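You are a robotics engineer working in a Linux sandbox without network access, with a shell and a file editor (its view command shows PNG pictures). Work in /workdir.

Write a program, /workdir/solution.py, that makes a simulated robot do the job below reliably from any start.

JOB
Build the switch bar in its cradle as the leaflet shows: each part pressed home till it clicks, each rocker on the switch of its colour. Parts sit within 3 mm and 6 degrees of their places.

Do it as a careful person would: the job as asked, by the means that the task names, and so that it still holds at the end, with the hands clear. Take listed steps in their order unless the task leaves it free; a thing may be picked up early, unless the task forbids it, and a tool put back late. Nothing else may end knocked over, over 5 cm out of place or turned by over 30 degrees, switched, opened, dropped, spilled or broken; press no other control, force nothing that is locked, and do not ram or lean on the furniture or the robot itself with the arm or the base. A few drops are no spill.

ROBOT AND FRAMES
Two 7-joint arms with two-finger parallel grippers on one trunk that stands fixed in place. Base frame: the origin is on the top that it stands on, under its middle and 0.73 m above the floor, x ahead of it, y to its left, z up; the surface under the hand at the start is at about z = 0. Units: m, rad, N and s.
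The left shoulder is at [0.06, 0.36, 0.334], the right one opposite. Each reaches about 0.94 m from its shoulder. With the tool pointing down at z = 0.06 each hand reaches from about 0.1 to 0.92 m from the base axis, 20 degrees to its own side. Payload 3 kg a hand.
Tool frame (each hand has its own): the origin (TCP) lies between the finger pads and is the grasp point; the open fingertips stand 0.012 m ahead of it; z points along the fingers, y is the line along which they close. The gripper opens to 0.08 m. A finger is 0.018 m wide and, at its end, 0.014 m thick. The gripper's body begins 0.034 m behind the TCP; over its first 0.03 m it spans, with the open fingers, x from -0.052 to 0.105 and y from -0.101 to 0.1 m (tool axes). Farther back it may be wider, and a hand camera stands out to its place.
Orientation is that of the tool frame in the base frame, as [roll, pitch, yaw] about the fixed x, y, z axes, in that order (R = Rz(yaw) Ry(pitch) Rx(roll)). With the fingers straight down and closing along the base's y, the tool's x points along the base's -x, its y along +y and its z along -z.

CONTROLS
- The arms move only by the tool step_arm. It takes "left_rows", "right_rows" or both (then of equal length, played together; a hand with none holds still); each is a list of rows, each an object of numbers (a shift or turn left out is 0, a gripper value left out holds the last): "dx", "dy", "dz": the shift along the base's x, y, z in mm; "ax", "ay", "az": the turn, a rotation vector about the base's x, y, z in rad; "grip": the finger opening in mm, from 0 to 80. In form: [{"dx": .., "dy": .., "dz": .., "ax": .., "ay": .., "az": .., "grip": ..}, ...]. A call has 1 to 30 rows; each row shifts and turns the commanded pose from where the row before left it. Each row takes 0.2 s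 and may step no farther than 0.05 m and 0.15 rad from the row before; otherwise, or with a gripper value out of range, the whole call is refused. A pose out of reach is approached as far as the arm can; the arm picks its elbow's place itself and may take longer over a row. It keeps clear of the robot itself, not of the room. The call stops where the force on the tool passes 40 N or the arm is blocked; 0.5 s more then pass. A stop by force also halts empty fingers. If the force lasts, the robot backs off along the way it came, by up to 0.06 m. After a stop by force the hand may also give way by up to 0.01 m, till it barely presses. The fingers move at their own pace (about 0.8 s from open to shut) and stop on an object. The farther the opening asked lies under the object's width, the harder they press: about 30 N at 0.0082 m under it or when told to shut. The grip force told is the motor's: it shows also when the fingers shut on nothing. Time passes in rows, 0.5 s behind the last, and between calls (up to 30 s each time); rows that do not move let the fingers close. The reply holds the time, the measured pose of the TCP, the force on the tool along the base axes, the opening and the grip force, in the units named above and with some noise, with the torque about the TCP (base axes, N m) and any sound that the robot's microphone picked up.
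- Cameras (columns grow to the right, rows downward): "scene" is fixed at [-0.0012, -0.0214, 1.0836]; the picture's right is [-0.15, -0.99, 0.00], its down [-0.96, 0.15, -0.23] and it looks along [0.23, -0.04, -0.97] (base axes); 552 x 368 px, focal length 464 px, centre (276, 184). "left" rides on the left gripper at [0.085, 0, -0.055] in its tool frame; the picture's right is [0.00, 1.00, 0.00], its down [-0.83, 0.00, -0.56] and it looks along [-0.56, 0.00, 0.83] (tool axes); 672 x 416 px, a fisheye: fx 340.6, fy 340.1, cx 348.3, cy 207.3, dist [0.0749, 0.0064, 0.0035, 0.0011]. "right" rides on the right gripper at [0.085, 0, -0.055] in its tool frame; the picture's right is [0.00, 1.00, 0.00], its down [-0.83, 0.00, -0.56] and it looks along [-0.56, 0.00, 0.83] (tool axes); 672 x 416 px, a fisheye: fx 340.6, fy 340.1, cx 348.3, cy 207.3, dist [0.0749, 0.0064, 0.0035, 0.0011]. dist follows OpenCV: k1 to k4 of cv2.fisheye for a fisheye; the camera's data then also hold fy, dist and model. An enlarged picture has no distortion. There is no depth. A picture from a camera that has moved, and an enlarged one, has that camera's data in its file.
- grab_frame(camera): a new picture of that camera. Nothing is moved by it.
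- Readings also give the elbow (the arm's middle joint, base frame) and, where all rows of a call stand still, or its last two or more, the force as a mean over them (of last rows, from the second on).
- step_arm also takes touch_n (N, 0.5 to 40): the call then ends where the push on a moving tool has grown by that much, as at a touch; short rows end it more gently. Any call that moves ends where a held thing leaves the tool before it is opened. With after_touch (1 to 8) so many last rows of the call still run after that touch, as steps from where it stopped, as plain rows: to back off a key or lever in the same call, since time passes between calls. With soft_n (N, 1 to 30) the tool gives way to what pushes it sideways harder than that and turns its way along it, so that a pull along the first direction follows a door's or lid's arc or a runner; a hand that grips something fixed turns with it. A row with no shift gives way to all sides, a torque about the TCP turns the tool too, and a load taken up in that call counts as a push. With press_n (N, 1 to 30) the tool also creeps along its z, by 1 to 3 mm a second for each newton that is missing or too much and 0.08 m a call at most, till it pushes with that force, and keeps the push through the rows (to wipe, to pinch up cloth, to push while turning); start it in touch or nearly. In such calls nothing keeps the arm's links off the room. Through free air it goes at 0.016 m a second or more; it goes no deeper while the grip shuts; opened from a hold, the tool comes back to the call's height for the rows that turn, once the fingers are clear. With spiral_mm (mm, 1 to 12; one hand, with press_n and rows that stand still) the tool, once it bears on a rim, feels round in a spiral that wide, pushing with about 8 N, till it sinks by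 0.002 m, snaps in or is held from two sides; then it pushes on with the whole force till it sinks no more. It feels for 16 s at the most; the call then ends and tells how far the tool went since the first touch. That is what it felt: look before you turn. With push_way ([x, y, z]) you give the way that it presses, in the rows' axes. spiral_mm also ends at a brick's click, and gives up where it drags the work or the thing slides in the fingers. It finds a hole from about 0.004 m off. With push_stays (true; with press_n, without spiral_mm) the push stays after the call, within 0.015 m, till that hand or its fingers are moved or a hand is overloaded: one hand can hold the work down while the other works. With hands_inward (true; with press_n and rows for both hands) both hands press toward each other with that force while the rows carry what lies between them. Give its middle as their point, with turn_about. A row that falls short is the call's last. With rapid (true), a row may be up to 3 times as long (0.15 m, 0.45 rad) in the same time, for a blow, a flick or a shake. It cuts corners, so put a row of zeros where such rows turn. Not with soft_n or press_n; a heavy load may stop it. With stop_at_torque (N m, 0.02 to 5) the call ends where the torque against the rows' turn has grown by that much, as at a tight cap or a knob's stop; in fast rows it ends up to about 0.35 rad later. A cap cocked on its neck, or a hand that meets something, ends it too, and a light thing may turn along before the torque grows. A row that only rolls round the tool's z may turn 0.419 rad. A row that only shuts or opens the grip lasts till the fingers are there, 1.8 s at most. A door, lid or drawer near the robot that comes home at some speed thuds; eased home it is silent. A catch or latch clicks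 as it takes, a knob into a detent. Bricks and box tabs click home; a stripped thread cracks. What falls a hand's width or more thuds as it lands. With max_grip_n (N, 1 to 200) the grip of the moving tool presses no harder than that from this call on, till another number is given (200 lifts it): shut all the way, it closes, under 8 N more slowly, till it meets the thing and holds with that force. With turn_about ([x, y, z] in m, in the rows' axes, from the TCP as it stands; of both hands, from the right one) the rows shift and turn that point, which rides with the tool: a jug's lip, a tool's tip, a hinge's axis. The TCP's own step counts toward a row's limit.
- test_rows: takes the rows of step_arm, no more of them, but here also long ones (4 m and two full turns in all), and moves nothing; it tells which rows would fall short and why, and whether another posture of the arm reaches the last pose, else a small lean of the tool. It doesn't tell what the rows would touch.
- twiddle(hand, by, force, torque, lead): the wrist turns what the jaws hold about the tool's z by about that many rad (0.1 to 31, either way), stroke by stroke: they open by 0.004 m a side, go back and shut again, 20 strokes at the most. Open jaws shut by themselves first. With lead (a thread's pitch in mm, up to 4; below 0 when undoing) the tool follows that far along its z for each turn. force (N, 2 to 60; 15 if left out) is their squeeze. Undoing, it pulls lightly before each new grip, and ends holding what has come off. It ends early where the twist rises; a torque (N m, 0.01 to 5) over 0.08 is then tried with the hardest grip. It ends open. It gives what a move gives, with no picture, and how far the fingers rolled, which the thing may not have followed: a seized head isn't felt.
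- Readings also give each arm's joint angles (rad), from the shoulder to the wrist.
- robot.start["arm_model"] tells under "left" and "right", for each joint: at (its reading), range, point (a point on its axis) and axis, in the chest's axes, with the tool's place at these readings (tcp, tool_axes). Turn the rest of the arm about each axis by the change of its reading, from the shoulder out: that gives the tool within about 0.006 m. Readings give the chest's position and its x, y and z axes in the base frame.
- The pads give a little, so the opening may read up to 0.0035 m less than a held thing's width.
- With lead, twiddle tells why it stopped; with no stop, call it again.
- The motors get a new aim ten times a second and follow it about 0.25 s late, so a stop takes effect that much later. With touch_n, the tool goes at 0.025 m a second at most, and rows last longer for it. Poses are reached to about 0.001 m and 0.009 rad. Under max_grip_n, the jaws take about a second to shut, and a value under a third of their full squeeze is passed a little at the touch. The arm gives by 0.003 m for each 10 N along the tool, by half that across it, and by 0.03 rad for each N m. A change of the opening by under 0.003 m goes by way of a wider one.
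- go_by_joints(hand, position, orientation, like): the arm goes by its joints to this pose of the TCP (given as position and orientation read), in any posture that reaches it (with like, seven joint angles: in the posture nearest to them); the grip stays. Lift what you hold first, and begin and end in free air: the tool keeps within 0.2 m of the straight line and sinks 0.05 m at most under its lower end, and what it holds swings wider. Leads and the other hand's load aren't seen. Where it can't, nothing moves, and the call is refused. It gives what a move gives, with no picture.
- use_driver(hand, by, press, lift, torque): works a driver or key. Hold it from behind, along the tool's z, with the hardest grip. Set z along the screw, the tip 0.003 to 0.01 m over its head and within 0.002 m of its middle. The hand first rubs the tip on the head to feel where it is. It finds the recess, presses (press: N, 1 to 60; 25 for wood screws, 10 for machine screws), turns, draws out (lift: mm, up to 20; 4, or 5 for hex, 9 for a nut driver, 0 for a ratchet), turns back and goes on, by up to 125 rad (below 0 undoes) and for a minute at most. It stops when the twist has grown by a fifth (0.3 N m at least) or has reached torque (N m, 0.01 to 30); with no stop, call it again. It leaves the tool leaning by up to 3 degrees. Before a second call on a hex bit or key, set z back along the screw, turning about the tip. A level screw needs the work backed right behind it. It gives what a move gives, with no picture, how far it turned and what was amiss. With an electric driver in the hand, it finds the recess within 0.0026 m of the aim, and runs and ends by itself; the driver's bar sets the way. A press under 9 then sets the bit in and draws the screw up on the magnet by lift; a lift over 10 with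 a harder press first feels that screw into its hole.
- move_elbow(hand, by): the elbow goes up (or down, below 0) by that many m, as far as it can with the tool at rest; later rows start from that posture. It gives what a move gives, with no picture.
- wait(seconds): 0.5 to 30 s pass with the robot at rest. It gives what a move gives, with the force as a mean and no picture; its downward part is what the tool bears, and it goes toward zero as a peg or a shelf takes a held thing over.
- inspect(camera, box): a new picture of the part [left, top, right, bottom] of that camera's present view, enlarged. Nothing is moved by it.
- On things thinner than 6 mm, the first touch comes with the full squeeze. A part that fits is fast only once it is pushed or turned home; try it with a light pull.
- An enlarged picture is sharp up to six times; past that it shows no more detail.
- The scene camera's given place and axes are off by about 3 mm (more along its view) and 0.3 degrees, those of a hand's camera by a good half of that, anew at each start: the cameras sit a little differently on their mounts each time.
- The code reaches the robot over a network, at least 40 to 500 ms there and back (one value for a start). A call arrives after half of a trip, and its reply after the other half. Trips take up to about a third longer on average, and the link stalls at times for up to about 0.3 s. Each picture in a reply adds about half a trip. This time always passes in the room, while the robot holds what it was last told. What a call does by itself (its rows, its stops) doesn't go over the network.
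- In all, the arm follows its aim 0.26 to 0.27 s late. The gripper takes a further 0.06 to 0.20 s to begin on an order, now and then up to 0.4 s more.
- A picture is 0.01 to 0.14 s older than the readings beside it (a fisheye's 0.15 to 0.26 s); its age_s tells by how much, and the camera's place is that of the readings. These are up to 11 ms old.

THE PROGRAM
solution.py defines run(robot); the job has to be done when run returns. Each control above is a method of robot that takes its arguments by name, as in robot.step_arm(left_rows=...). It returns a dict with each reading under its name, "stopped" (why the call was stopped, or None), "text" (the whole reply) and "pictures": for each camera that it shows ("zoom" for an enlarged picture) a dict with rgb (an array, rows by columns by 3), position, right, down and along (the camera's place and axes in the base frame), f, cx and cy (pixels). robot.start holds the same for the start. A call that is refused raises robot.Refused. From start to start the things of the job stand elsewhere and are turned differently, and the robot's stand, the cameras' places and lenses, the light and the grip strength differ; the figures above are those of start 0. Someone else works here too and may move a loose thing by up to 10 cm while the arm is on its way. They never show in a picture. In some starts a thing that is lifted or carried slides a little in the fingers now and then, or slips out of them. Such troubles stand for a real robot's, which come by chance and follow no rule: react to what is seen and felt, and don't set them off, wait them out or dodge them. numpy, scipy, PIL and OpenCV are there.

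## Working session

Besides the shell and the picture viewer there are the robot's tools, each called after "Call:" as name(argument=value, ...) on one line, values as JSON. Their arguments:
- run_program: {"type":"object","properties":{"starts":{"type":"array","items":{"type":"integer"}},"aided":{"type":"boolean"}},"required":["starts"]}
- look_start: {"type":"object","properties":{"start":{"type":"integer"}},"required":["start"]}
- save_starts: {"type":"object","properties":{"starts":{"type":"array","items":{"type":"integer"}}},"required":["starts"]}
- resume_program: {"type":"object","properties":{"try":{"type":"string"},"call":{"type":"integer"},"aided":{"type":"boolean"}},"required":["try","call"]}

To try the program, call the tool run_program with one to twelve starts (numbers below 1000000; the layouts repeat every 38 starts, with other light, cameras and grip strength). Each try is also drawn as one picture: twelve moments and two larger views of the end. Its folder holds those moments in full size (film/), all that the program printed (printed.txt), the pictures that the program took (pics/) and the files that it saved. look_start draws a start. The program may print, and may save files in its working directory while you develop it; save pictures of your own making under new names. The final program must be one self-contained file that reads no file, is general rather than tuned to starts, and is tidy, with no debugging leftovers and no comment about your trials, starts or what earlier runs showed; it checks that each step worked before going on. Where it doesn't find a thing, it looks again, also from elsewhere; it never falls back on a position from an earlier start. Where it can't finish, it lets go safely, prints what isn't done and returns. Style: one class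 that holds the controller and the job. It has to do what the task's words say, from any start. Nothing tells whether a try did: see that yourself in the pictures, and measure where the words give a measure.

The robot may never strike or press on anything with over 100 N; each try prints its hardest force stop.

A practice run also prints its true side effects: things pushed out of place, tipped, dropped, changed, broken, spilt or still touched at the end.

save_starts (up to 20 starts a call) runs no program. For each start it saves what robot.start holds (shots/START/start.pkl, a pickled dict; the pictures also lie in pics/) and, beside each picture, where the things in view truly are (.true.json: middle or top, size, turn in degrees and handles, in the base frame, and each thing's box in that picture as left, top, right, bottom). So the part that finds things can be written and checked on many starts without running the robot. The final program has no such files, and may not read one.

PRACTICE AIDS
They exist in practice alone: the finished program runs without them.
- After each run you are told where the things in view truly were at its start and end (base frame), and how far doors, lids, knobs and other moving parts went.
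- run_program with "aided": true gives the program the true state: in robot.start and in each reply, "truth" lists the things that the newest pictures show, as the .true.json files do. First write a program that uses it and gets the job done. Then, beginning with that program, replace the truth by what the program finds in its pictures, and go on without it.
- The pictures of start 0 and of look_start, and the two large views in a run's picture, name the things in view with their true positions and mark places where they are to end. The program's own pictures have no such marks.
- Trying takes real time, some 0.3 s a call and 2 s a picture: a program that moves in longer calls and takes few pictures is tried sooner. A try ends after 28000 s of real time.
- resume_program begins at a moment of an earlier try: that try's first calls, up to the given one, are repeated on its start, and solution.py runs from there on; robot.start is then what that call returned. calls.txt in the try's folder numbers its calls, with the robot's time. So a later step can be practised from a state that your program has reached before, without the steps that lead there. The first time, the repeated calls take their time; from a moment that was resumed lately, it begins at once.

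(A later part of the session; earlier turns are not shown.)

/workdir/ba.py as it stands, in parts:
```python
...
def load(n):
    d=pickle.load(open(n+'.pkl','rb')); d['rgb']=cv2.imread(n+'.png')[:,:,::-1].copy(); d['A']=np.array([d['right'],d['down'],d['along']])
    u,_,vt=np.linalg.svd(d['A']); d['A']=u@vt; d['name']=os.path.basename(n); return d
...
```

View /workdir/v/a.png

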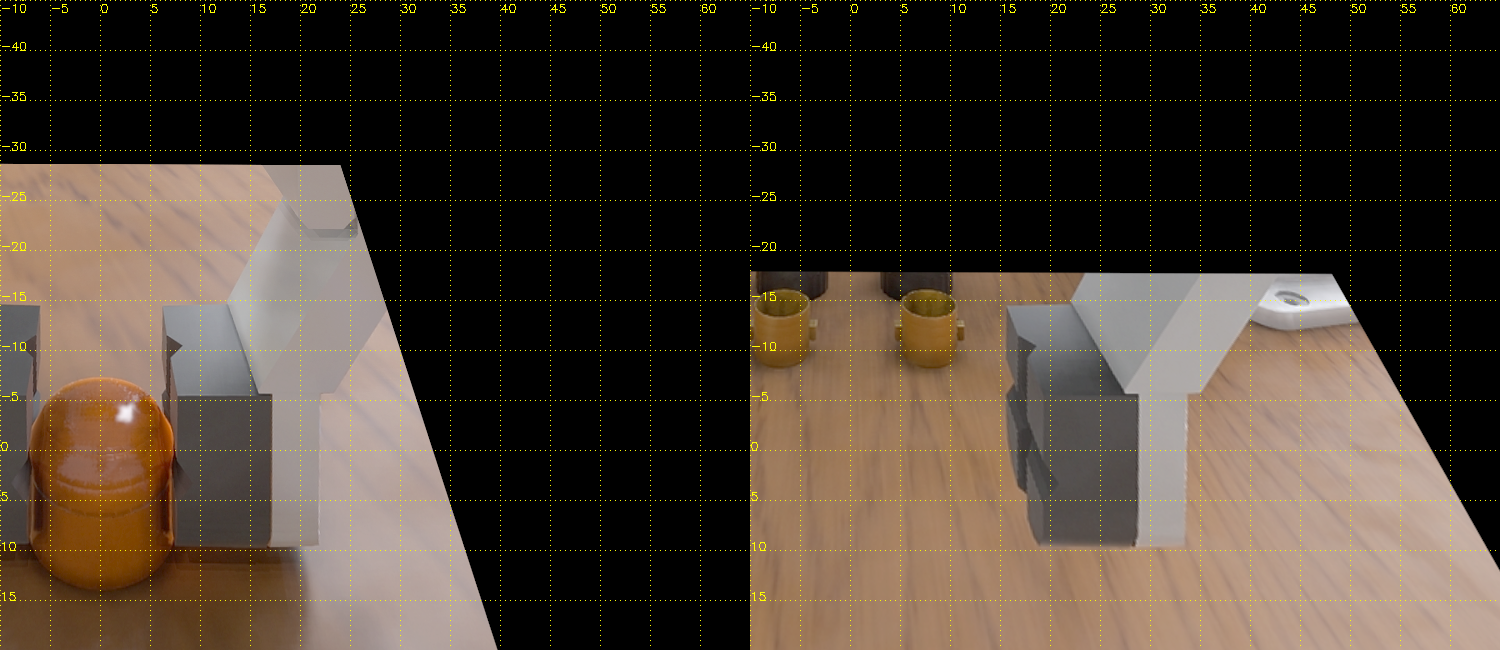

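```bash
mkdir -p /workdir/src; cd /workdir; cat > src/a_head.py <<'E'
"""Builds the switch bar in its cradle. Lengths are in mm and angles in rad; poses are 4 x 4 matrices."""
import itertools
from types import SimpleNamespace as Record

import cv2
import numpy as np
from scipy import ndimage
from scipy.spatial.transform import Rotation

X, Y, Z = np.eye(3)
DEG = np.pi / 180


# ---------------------------------------------------------------- poses

def frame(x=0.0, y=0.0, z=0.0, yaw=0.0):
    c, s = np.cos(yaw), np.sin(yaw)
    return np.array([[c, -s, 0, x], [s, c, 0, y], [0, 0, 1, z], [0, 0, 0, 1.0]])


def turn(vector, about=(0, 0, 0)):
    pose = np.eye(4)
    pose[:3, :3] = Rotation.from_rotvec(vector).as_matrix()
    pose[:3, 3] = about - pose[:3, :3] @ about
    return pose


def inverse(pose):
    return np.linalg.inv(pose)


def apply(pose, points):
    return np.asarray(points) @ pose[:3, :3].T + pose[:3, 3]


def rotation_between(a, b):
    return Rotation.from_matrix(b[:3, :3] @ a[:3, :3].T).as_rotvec()


def heading(pose):
    return np.arctan2(pose[1, 0], pose[0, 0])


def wrap(angle, period=2 * np.pi):
    return (angle + period / 2) % period - period / 2


def unit(vectors):
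    return vectors / np.maximum(np.linalg.norm(vectors, axis=-1, keepdims=True), 1e-9)


def ramp(value, zero, one):
    return np.clip((value - zero) / (one - zero), 0, 1)

E
cat > src/b_shapes.py <<'E'

# ---------------------------------------------------------------- shapes
# A shape has convex hulls, boxes that hide what lies behind them, and points along its edges. An edge point is a
# row of: the centre of its rounding, its direction, the normals of its two faces, and the rounding's radius.

def shape(edges=(), boxes=(), hulls=()):
    return Record(edges=np.reshape(edges, (-1, 13)), boxes=np.reshape(boxes, (-1, 2, 3)), hulls=list(hulls))


def join(*shapes):
    return shape(np.vstack([s.edges for s in shapes]), np.vstack([s.boxes for s in shapes]),
                 [hull for s in shapes for hull in s.hulls])


def moved(body, pose):
    """The shape at a pose that is turned by whole right angles."""
    edges = body.edges.copy()
    edges[:, :12] = (edges[:, :12].reshape(-1, 4, 3) @ pose[:3, :3].T).reshape(-1, 12)
    edges[:, :3] += pose[:3, 3]
    return shape(edges, np.sort(apply(pose, body.boxes), axis=1), [apply(pose, hull) for hull in body.hulls])


def line(start, end, normal, other, rounding):
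    start, end = np.asarray(start, float), np.asarray(end, float)
    length = np.linalg.norm(end - start)
    count = int(1.7 * np.sqrt(length))
    steps = np.linspace(1.2, length - 1.2, count) / length if length > 3.3 else []
    core = start - rounding * (normal + other)
    return [[*(core + t * (end - start)), *unit(end - start), *normal, *other, rounding] for t in steps]


def solid(x, y, z):
    """A box without edges to look for; each side is a range, or half a size about zero."""
    ranges = np.array([sorted(r) if np.ndim(r) else (-r, r) for r in (x, y, z)], float)
    return shape(boxes=ranges.T, hulls=[np.array(list(itertools.product(*ranges)))])


def frame_edges(x, y, z, rounding=0.6, keep=lambda normal, other: True):
    box, edges = solid(x, y, z).boxes[0], []
    for along, i, j in itertools.product(range(3), (0, 1), (0, 1)):
        a, b = (along + 1) % 3, (along + 2) % 3
        ends = box.copy()
        ends[:, a], ends[:, b] = box[i, a], box[j, b]
        normal, other = np.eye(3)[a] * (2 * i - 1), np.eye(3)[b] * (2 * j - 1)
        if keep(normal, other):
            edges += line(*ends, normal, other, rounding)
    return shape(edges)


def block(x, y, z, rounding=0.6):
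    return join(solid(x, y, z), frame_edges(x, y, z, rounding))


def outline(x, y, z):
    """A rectangle drawn on a face that looks up."""
    corners = solid(x, y, (z, z)).hulls[0][[0, 2, 6, 4, 0]]
    return shape([point for a, b in zip(corners, corners[1:]) for point in line(a, b, Z, Z, 0)])


def circle(count):
    angles = np.arange(count) * 2 * np.pi / count
    return np.c_[np.cos(angles), np.sin(angles), 0 * angles]


def spot(x, y, z, radius):
    return shape([[*(radius * r + (x, y, z)), *np.cross(Z, r), *Z, *Z, 0] for r in circle(14)])


def cylinder(radius, bottom, top, rounding=0.6):
    edges, rim = [], circle(int(4 * np.sqrt(radius)) * 2)
    for height, up, r in ((top, Z, rounding), (bottom, -Z, 0.4)):
        edges += [[*((radius - r) * n + height * Z - r * up), *np.cross(Z, n), *n, *up, r] for n in rim]
    for a, b in itertools.product((X, -X), (Y, -Y)):
        corner = radius * (a + b)
        edges += line(corner + bottom * Z, corner + (top - rounding) * Z, a, b, radius)
    rings = ((radius, bottom), (radius, top - rounding), (radius - 0.3 * rounding, top - 0.3 * rounding),
             (radius - rounding, top))
    core = solid(0.68 * radius, 0.68 * radius, (bottom, top - 0.4 * rounding))
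    return shape(edges, core.boxes, [np.vstack([r * rim + z * Z for r, z in rings])])


def walls(x, y, inner_x, inner_y, z):
    return join(*[solid((s * inner_x, s * x), y, z) for s in (-1, 1)],
                *[solid(x, (s * inner_y, s * y), z) for s in (-1, 1)])

E
cat > src/d_fit.py <<'E'

# ---------------------------------------------------------------- fitting shapes to the edges in a picture

def project(view, points):
    seen = apply(inverse(view.camera), points)
    return seen[..., :2] / np.maximum(seen[..., 2:], 1.0) * view.focal + view.centre


def on_level(view, pixels, height):
    pixels = np.asarray(pixels, float)
    rays = np.concatenate([(pixels - view.centre) / view.focal, np.ones(pixels.shape[:-1] + (1,))], -1)
    rays, eye = rays @ view.camera[:3, :3].T, view.camera[:3, 3]
    return eye + rays * (height - eye[2]) / np.minimum(rays[..., 2:], -1e-3)


def hidden(points, eye, boxes):
    """Which points have a box between them and the eye."""
    with np.errstate(divide="ignore", invalid="ignore"):
        way = (eye - points)[:, None]
        a, b = (boxes[:, 0] + 0.4 - points[:, None]) / way, (boxes[:, 1] - 0.4 - points[:, None]) / way
    enter, leave = np.minimum(a, b).max(-1), np.maximum(a, b).min(-1)
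    return ((leave > np.maximum(enter, 0)) & (enter < 1)).any(-1)


def edge_points(view, body, pose, others=()):
    """The shape's edge points that the view shows, in the shape's frame, with their normals in the picture."""
    core, along, normal, other = (body.edges[:, i:i + 3] for i in (0, 3, 6, 9))
    rounding, eye = body.edges[:, 12], apply(inverse(pose), view.camera[:3, 3])
    sight = unit(eye - core)
    first, second = (normal * sight).sum(1), (other * sight).sum(1)
    outer = (first > 0) != (second > 0)
    inner = (np.minimum(first, second) > 0.15) & (rounding < 2)
    side = unit(np.cross(along, sight))
    side *= np.sign((side * (normal + other)).sum(1, keepdims=True))
    points = core + rounding[:, None] * np.where(outer[:, None], side, unit(normal + other))
    keep = (outer | inner) & (np.abs((along * sight).sum(1)) < 0.96) & ~hidden(points, eye, body.boxes)
    for thing, place in [(gripper(view.width, 0.8), view.tool), *others]:
        into = inverse(place)
        keep &= ~hidden(apply(into @ pose, points), apply(into, view.camera[:3, 3]), thing.boxes)
    pixels = project(view, apply(pose, points))
    keep &= ((pixels > 4) & (pixels < np.array(view.rgb.shape[1::-1]) - 5)).all(1)
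    tangent = unit(project(view, apply(pose, points + 0.1 * along)) - pixels)
    depth = apply(inverse(view.camera) @ pose, points)[:, 2]
    return Record(points=points[keep], pixels=pixels[keep], across=tangent[keep, ::-1] * (1, -1),
                  scale=view.focal / depth[keep], weight=np.where(outer | (rounding == 0), 1, 0.5)[keep],
                  index=np.flatnonzero(keep))


def edge_strength(view, found, reach, step):
    """How strong an edge lies at each offset (in steps, out to reach) across each edge point, from 0 to 1."""
    offsets = np.arange(-round(reach / step), round(reach / step) + 1) * step
    across = found.across * found.scale[:, None]
    profile = 0
    for aside in (-0.6, -0.3, 0, 0.3, 0.6):
        at = (found.pixels + aside * across[:, ::-1] * (1, -1))[:, None] + offsets[:, None] * across[:, None]
        profile += cv2.remap(view.log, at.astype(np.float32), None, cv2.INTER_LINEAR, borderMode=cv2.BORDER_REPLICATE)
    blur = max(1.0, 1.1 / (step * np.median(found.scale)))
    slope = ndimage.gaussian_filter1d(profile / 5, blur, axis=1, order=1, mode="nearest") * blur * 2.5
    grey = slope.mean(-1, keepdims=True)
    strength = np.sqrt(0.3 * grey[..., 0] ** 2 + 1.5 * ((slope - grey) ** 2).sum(-1))
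    return offsets, strength / (strength + 0.07)


def search(view, body, pose, slides, reach, turns, others=()):
    """The best of the given turned poses, each slid by up to reach along two directions of the base frame."""
    step, best = max(0.3, reach / 14), (-1.0, pose)
    shifts = np.array(list(itertools.product(np.arange(-14, 15) * step, repeat=2)))
    shifts = shifts[np.linalg.norm(shifts, axis=1) <= reach] @ np.array(slides)
    for turned in turns:
        found = edge_points(view, body, turned, others)
        if len(found.points) < 12:
            continue
        offsets, strength = edge_strength(view, found, reach + step, step / 2)
        strength = ndimage.maximum_filter1d(strength, 3, axis=1)
        world = apply(turned, found.points)
        motion = np.stack([((project(view, world + d) - found.pixels) * found.across).sum(1) for d in (X, Y, Z)], 1)
        index = np.rint(shifts @ motion.T / found.scale / (step / 2)).astype(int) + len(offsets) // 2
        score = strength[np.arange(len(world)), np.clip(index, 0, len(offsets) - 1)] @ found.weight
        score /= found.weight.sum()
        if score.max() > best[0]:
            best = score.max(), frame(*shifts[score.argmax()]) @ turned
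    return best


def nearest_edges(view, body, pose, reach, others=()):
    """Pairs each edge point with the picture's most likely edge near it."""
    found = edge_points(view, body, pose, others)
    if not len(found.points):
        return None
    step = reach / 12
    offsets, strength = edge_strength(view, found, 2 * reach, step)
    left, middle, right = strength[:, :-2], strength[:, 1:-1], strength[:, 2:]
    merit = middle * (middle >= left) * (middle >= right) * np.exp(-0.5 * (offsets[1:-1] / reach) ** 2)
    pick = np.arange(len(merit)), merit.argmax(1)
    bend = np.minimum(left[pick] - 2 * middle[pick] + right[pick], -1e-6)
    found.offset = offsets[1:-1][pick[1]] + step * np.clip((left[pick] - right[pick]) / (2 * bend), -0.5, 0.5)
    found.target = found.pixels + found.across * (found.offset * found.scale)[:, None]
    found.merit = merit[pick]
    return found


def nudge(change):
    return frame(*change[:3]) @ turn(change[3:6])


def refine(views, body, pose, freedom, others=(), mount_freedom=None):
    """Fits the pose to the edges in the views. Freedom tells how far it may shift along and turn about the base axes.

    With mount_freedom the camera's place on the hand is fitted too. Gives the pose, how well the edges agree with
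    it (0 to 1), and the correction of the mount.
    """
    spread = np.r_[freedom, np.zeros(6) if mount_freedom is None else mount_freedom]
    free, state, start = np.flatnonzero(spread), np.zeros(12), pose
    middle = apply(start, body.edges[:, :3].mean(0))

    def place(values):
        return frame(*values[:3]) @ turn(values[3:6], middle) @ start

    def seen(view, values):
        return Record(**{**vars(view), "camera": view.camera @ nudge(values[6:])})

    def errors(values):
        return np.concatenate([((project(seen(v, values), apply(place(values), f.points)) - f.target)
                                * f.across).sum(1) / f.scale for v, f in pairs])

    for reach in (1.2, 0.8, 0.5, 0.4):
        pairs = [(v, nearest_edges(seen(v, state), body, place(state), reach, others)) for v in views]
        pairs = [pair for pair in pairs if pair[1]]
        if not pairs:
            return start, 0.0, np.eye(4)
        weight = np.concatenate([f.weight for _, f in pairs])
        merit = np.concatenate([f.merit for _, f in pairs])
        error = errors(state)
        slope = np.stack([errors(state + np.eye(12)[i] * spread[i] / 100) - error for i in free], 1) * 100
        change = np.zeros(len(free))
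        for _ in range(6):
            trust = weight * merit ** 2 / (1 + ((error + slope @ change) / (0.35 * reach)) ** 2) / 0.3 ** 2
            change = -np.linalg.solve(slope.T * trust @ slope + np.eye(len(free)),
                                      slope.T * trust @ error + state[free] / spread[free])
        state[free] += change * spread[free]
    agreement = (weight * ramp(merit, 0.1, 0.4) * np.exp(-0.5 * (errors(state) / 0.35) ** 2)).sum() / weight.sum()
    return place(state), agreement, nudge(state[6:])

E
cat > src/c_parts.py <<'E'

def gripper(width, margin=0.0):
    """The open or shut gripper in the tool's frame."""
    half, m = width / 2, margin
    fingers = [solid(x + m, (s * (half + inner - m), s * (half + outer + m)), (top, bottom + m))
               for s in (-1, 1) for x, inner, outer, top, bottom in
               ((9, 0, 14.5, -5.5, 12.3), (10, 7, 20, -12, -5.5), (10.5, 11, 25, -20, -12), (10.5, 12, 28, -34, -20))]
    return join(*fingers, solid(26, 101, (-110, -34)), solid((-52, 0), 45, (-110, -42)))

E
cat > dev.py <<'E'
import sys,glob,pickle,os,importlib
def build(parts=None,out='/workdir/core.py'):
    s=''.join(open(f).read() for f in sorted(glob.glob('/workdir/src/*.py')) if parts is None or os.path.basename(f)[0] in parts)
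    open(out,'w').write(s)
build(out='/workdir/core.py')
from core import *
np.set_printoptions(suppress=True,precision=2,linewidth=200)
MOUNT0=np.eye(4); MOUNT0[:3,:3]=np.array([[0,1,0],[-.8271,0,-.562],[-.562,0,.8271]]).T; MOUNT0[:3,3]=[85,0,-55]
u,_,vt=np.linalg.svd(MOUNT0[:3,:3]); MOUNT0[:3,:3]=u@vt
CAL={'right':nudge(np.r_[-0.41,0.23,3.07,-np.array([0.93,2.2,3.15])/1000]),'left':nudge(np.r_[0.53,-0.93,0.01,-np.array([3.9,0.1,4.1])/1000])}
def loadv(n,cal=None,width=80):
    d=pickle.load(open(n+'.pkl','rb')); rgb=cv2.imread(n+'.png')[:,:,::-1].copy(); T=np.eye(4); T[:3,3]=d['tool'][0]*1000; T[:3,:3]=d['tool'][1]
    t=d.get('truth'); t=t['things'] if isinstance(t,dict) else t
    return Record(rgb=rgb,log=np.log(cv2.GaussianBlur(rgb.astype(np.float32),(0,0),.7)+8),tool=T,camera=T@MOUNT0@(np.eye(4) if cal is None else CAL[cal]),focal=d['f'],centre=np.array([d['cx']-.5,d['cy']-.5]),width=width,truth=t,name=n)
def draw(v,body,pose,others=(),size=None,crop=True):
    f=nearest_edges(v,body,pose,.4,others); S=2; im=cv2.resize(((v.rgb/255.)**.7*255).astype(np.uint8),None,fx=S,fy=S,interpolation=cv2.INTER_CUBIC)
    if f:
        for p,t,m in zip(f.pixels,f.target,f.merit):
            a=tuple(np.rint((p+.5)*S-.5).astype(int).tolist()); b=tuple(np.rint((t+.5)*S-.5).astype(int).tolist())
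            cv2.line(im,a,b,(255,0,255)); cv2.circle(im,a,2,(0,255,0) if m>.25 else (255,255,0),-1)
        if crop:
            c=(f.pixels.min(0)+f.pixels.max(0))/2*S; r=(np.ptp(f.pixels,axis=0).max()/2*1.15+8)*S; im=cv2.getRectSubPix(im,(int(2*r),int(2*r)),tuple(c.tolist()))
    return cv2.resize(im,(size,size),interpolation=cv2.INTER_AREA) if size else im
def save(ims,cols,out='/workdir/v/a.png'):
    ims=list(ims)+[ims[0]*0]*(-len(ims)%cols); cv2.imwrite(out,np.vstack([np.hstack(ims[i:i+cols]) for i in range(0,len(ims),cols)])[:,:,::-1])
def dims(make,d0,sets,free=None,iters=4):
    """sets: list of (views,pose); fits named sizes and planar poses"""
    from scipy.optimize import least_squares
    names=list(free or d0); d=dict(d0); poses=[p for _,p in sets]
    for reach in (1.2,.8,.5,.4,.4)[-iters-1:]:
        b=make(**d); P=[[(v,nearest_edges(v,b,p,reach)) for v in vs] for (vs,_),p in zip(sets,poses)]
        base=[[f.points-b.edges[f.index,:3] for v,f in q] for q in P]
        def res(x):
            bb=make(**{**d,**dict(zip(names,x))}); o=[]
            if len(bb.edges)!=len(b.edges): bb=b
            for k,q in enumerate(P):
                y=x[len(names)+3*k:][:3]; T=poses[k]@frame(y[0],y[1],0,y[2]/50)
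                for (v,f),off in zip(q,base[k]):
                    pts=bb.edges[f.index,:3]+off*((bb.edges[f.index,12]+1e-9)/(b.edges[f.index,12]+1e-9))[:,None]
                    o.append(((project(v,apply(T,pts))-f.target)*f.across).sum(1)/f.scale*f.merit*f.weight**.5)
            return np.concatenate(o+[(x[:len(names)]-[d0[n] for n in names])*.05])
        r=least_squares(res,np.r_[[d[n] for n in names],np.zeros(3*len(sets))],loss='cauchy',f_scale=.1,diff_step=None,max_nfev=12)
        d.update(zip(names,r.x)); poses=[p@frame(y[0],y[1],0,y[2]/50) for p,y in zip(poses,r.x[len(names):].reshape(-1,3))]
    print({k:round(float(v),2) for k,v in d.items()},[np.r_[p[:2,3],heading(p)/DEG] for p in poses]); return d,poses
E
cat > t1.py <<'E'
from dev import *
D='runs/006_start0/'
V=[loadv(D+f'{n}{i}','right') for n in('cr','crL','crR') for i in range(4)]
def cradle(px=108,py=42,pz=8,ex=94,ey=35,top=20,sx=55,ix=88,iy=29,ch=5):
    parts=[block(px,py,(0,pz),.5)]
    for s in(-1,1):
        parts+=[solid((s*ix,s*ex),ey,(pz,top)),frame_edges((s*ix,s*ex),ey,(pz,top),.4,lambda n,o:not((n+o)[2]>0 and (n+o)[0]*s<0))]
        for t in(-1,1): parts+=[solid((s*sx,s*ix),(t*iy,t*ey),(pz,top)),frame_edges((s*sx,s*ix),(t*iy,t*ey),(pz,top),.4,lambda n,o:not((n+o)[2]>0 and (n+o)[1]*t<0) and (n+o)[0]*s<=0)]
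    return join(*parts)
import inspect
d0={k:v.default for k,v in inspect.signature(cradle).parameters.items()}
d,p=dims(cradle,d0,[(V,frame(295.5,-60.1,0,-90.1*DEG))])
save([draw(V[i],cradle(**d),p[0],size=600) for i in (0,1,4,6,9,11)],3)
print([round(refine([v],cradle(**d),p[0],[2,2,0,0,0,.05])[1],2) for v in V])
E
time python3 t1.py
```

```text
{'px': 107.76, 'py': 41.75, 'pz': 8.14, 'ex': 93.54, 'ey': 34.58, 'top': 20.43, 'sx': 54.9, 'ix': 87.58, 'iy': 28.57, 'ch': 5.0} [array([295.04, -60.04, -89.94])]
[np.float64(0.87), np.float64(0.9), np.float64(0.93), np.float64(0.91), np.float64(0.91), np.float64(0.96), np.float64(0.9), np.float64(0.89), np.float64(0.9), np.float64(0.91), np.float64(0.93), np.float64(0.91)]
real	0m19.271s
user	0m21.380s
sys	0m0.533s
```

View /workdir/v/a.png

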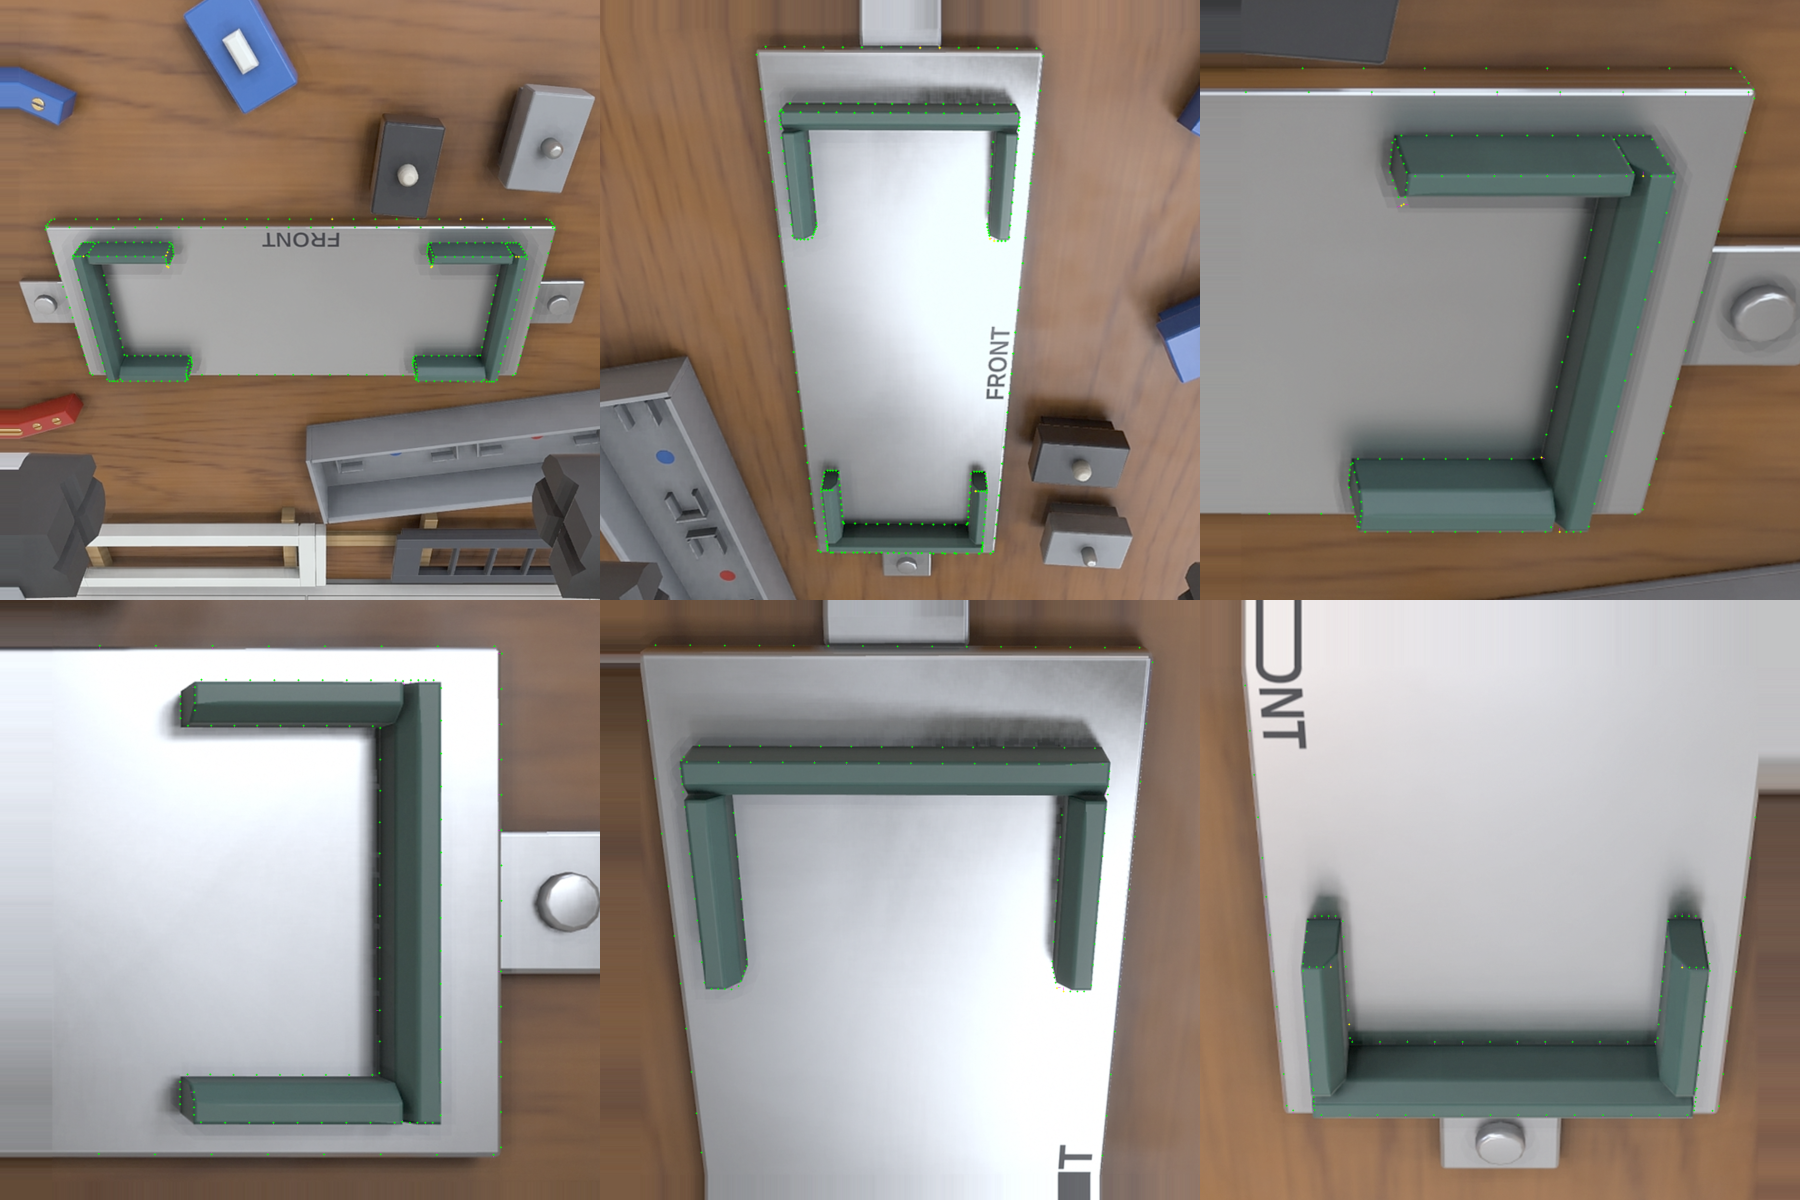

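```bash
cd /workdir; cat > t1.py <<'E'
from dev import *
import inspect
def go(make,sets,show=(0,1),free=None):
    d0={k:v.default for k,v in inspect.signature(make).parameters.items()}
    sets=[(vs,refine(vs,make(),p,[2,2,0,0,0,.05])[0]) for vs,p in sets]
    d,p=dims(make,d0,sets,free); print(make.__name__,[round(float(refine([v],make(**d),q,[2,2,0,0,0,.05])[1]),2) for (vs,_),q in zip(sets,p) for v in vs])
    return [draw(sets[0][0][i],make(**d),p[0],size=440) for i in show]
V=lambda D,ns,k:[loadv(f'runs/{D}_start0/{n}{i}','right') for n in ns for i in range(k)]
def box(x=87,y=28,h=26,ix=85,iy=26,fx=84,fy=25,fz=3,dx=40,dr=4):
    return join(frame_edges(x,y,(0,h),.4),walls(x,y,84,25,(0,h)),solid(x,y,(0,3)),outline(ix,iy,h),outline(fx,fy,fz),spot(-dx,0,fz,dr),spot(dx,0,fz,dr))
def grid(x=87,y=25,lo=5,h=9,wx=10.7,wy=15.7,dx=79,dr=4):
    return join(block(x,y,(lo,h),.4),spot(-dx,0,h,dr),*[outline((c-wx,c+wx),wy,h) for c in range(-60,61,24)])
def plate(x=89,y=29,h=9,wx=71.5,wy=18.5):
    return join(frame_edges(x,y,(0,h),.5),walls(x,y,wx,wy,(0,h)),outline(wx,wy,h))
def head(x,y,lo,h,fx,fy,r): return join(block(x,y,(lo,h),r),solid(fx,fy,(0,lo)),frame_edges(fx,fy,(2.5,lo),.3,lambda n,o:(n+o)[2]==0))
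def outlet(x=11,y=18,lo=9,h=21,fx=9.6,fy=14.6,r=.7): return head(x,y,lo,h,fx,fy,r)
def switch(px=3,py=6,ph=26,r=1): return join(outlet(),block(px,py,(20,ph),r))
def pilot(pr=3.2,ph=27.5,r=1.9): return join(outlet(),cylinder(pr,21,ph,r))
def dimmer(pr=2.8,ph=28.5,r=1.5): return join(outlet(),cylinder(pr,21,ph,r))
def strip(x=32,y=4.5,h=15,r=.5,s=12.1,sr=2.2): return join(block(x,y,(0,h),r),*[spot(k*s,0,h+.3,sr) for k in range(-2,3)])
def rocker(x=9.5,y=14,h=11,r=.5): return block(x,y,(0,h),r)
def lens(R=7.9,h=14,r=5): return cylinder(R,0,h,r)
def knob(R=9.9,h=15,r=.6): return cylinder(R,0,h,r)
F=lambda x,y,a,z=0:frame(x,y,z,a*DEG)
ims=go(box,[(V('006',('bx','bxL'),4),F(393,32,-80))],(0,5))
ims+=go(grid,[(V('006',('grid','gridL'),3),F(487,84,-90,10))],(0,4))
ims+=go(plate,[(V('006',('plate','plateL'),3),F(488,-136,-90,10))],(0,4))
M={'out':F(282,128,-100),'sw':F(182,-78,119),'pilot':F(224,-20,85),'dim':F(214,31,85)}
v=V('006',('sw',),1)[0]; print(on_level(v,[336,336],15), on_level(V('006',('out',),1)[0],[336,336],15),[on_level(V('005',(n,),1)[0],[336,336],8) for n in('strip','rocker')])
if on_level(v,[336,336],15)[1]>0: M['sw']=F(254,177,136)
ims+=go(outlet,[(V('006',(k,),3),p) for k,p in M.items()],(0,))
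for k,m in(('sw',switch),('pilot',pilot),('dim',dimmer)): ims+=go(m,[(V('006',(k,),3),M[k])],(1,))
H=lambda n:[loadv(n,'right',30)]
ims+=go(strip,[(V('005',('strip',),2),F(370,-211,-70))])
ims+=go(rocker,[(V('005',('rocker',),2)+H('runs/018_start0/blue_rocker0_hover'),F(400,-293,4))],(0,))
ims+=go(lens,[(V('005',('lens',),2)+H('runs/018_start0/lens0_hover'),F(438,-274,0))],(0,))
ims+=go(knob,[(V('005',('knob',),2),F(246,-413,0))])
save(ims,4)
E
time python3 t1.py
```

```text
{'x': 86.86, 'y': 28.08, 'h': 26.56, 'ix': 84.56, 'iy': 25.94, 'fx': 83.68, 'fy': 24.93, 'fz': 3.36, 'dx': 39.94, 'dr': 3.92} [array([392.52,  32.01, -79.63])]
box [0.77, 0.85, 0.81, 0.86, 0.85, 0.9, 0.89, 0.88]
{'x': 86.92, 'y': 25.2, 'lo': 5.26, 'h': 8.9, 'wx': 10.2, 'wy': 15.44, 'dx': 78.98, 'dr': 4.03} [array([487.3 ,  83.82, -89.51])]
grid [0.82, 0.85, 0.84, 0.85, 0.85, 0.84]
{'x': 88.83, 'y': 29.29, 'h': 9.07, 'wx': 71.6, 'wy': 18.57} [array([ 488.62, -135.99,  -89.58])]
plate [0.94, 0.97, 0.92, 0.96, 0.94, 0.97]
[253.27 176.44  15.  ] [279.54 127.47  15.  ] [array([ 370.68, -211.66,    8.  ]), array([ 399.19, -293.49,    8.  ])]
{'x': 11.04, 'y': 17.98, 'lo': 8.98, 'h': 21.21, 'fx': 9.61, 'fy': 14.97, 'r': 1.27} [array([282.31, 127.4 , -99.9 ]), array([254.42, 177.36, 136.81]), array([224.29, -19.75,  85.13]), array([213.83,  30.53,  85.19])]
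outlet [0.93, 0.99, 0.87, 0.95, 0.94, 0.96, 0.96, 0.97, 0.88, 0.94, 1.0, 0.89]
{'px': 3.14, 'py': 6.04, 'ph': 25.44, 'r': 0.84} [array([254.43, 177.35, 136.83])]
switch [0.8, 0.95, 0.89]
{'pr': 3.48, 'ph': 28.29, 'r': 3.94} [array([224.17, -19.72,  85.22])]
pilot [0.93, 0.97, 0.87]
{'pr': 3.01, 'ph': 29.6, 'r': 4.16} [array([213.82,  30.54,  85.25])]
dimmer [0.95, 1.0, 0.87]
{'x': 31.99, 'y': 4.58, 'h': 14.99, 'r': 0.8, 's': 12.01, 'sr': 2.28} [array([ 370.52, -211.38,  -69.91])]
strip [0.93, 0.89]
{'x': 9.87, 'y': 14.13, 'h': 11.15, 'r': 1.03} [array([ 400.19, -293.34,    4.54])]
rocker [0.99, 0.93, 0.98]
{'R': 8.04, 'h': 14.19, 'r': 5.91} [array([ 437.89, -274.22,  -21.22])]
lens [0.98, 0.97, 0.95]
{'R': 9.87, 'h': 15.46, 'r': 0.22} [array([ 246.47, -412.61,  -18.52])]
knob [0.97, 0.97]
real	0m52.651s
user	1m2.269s
sys	0m0.806s
```

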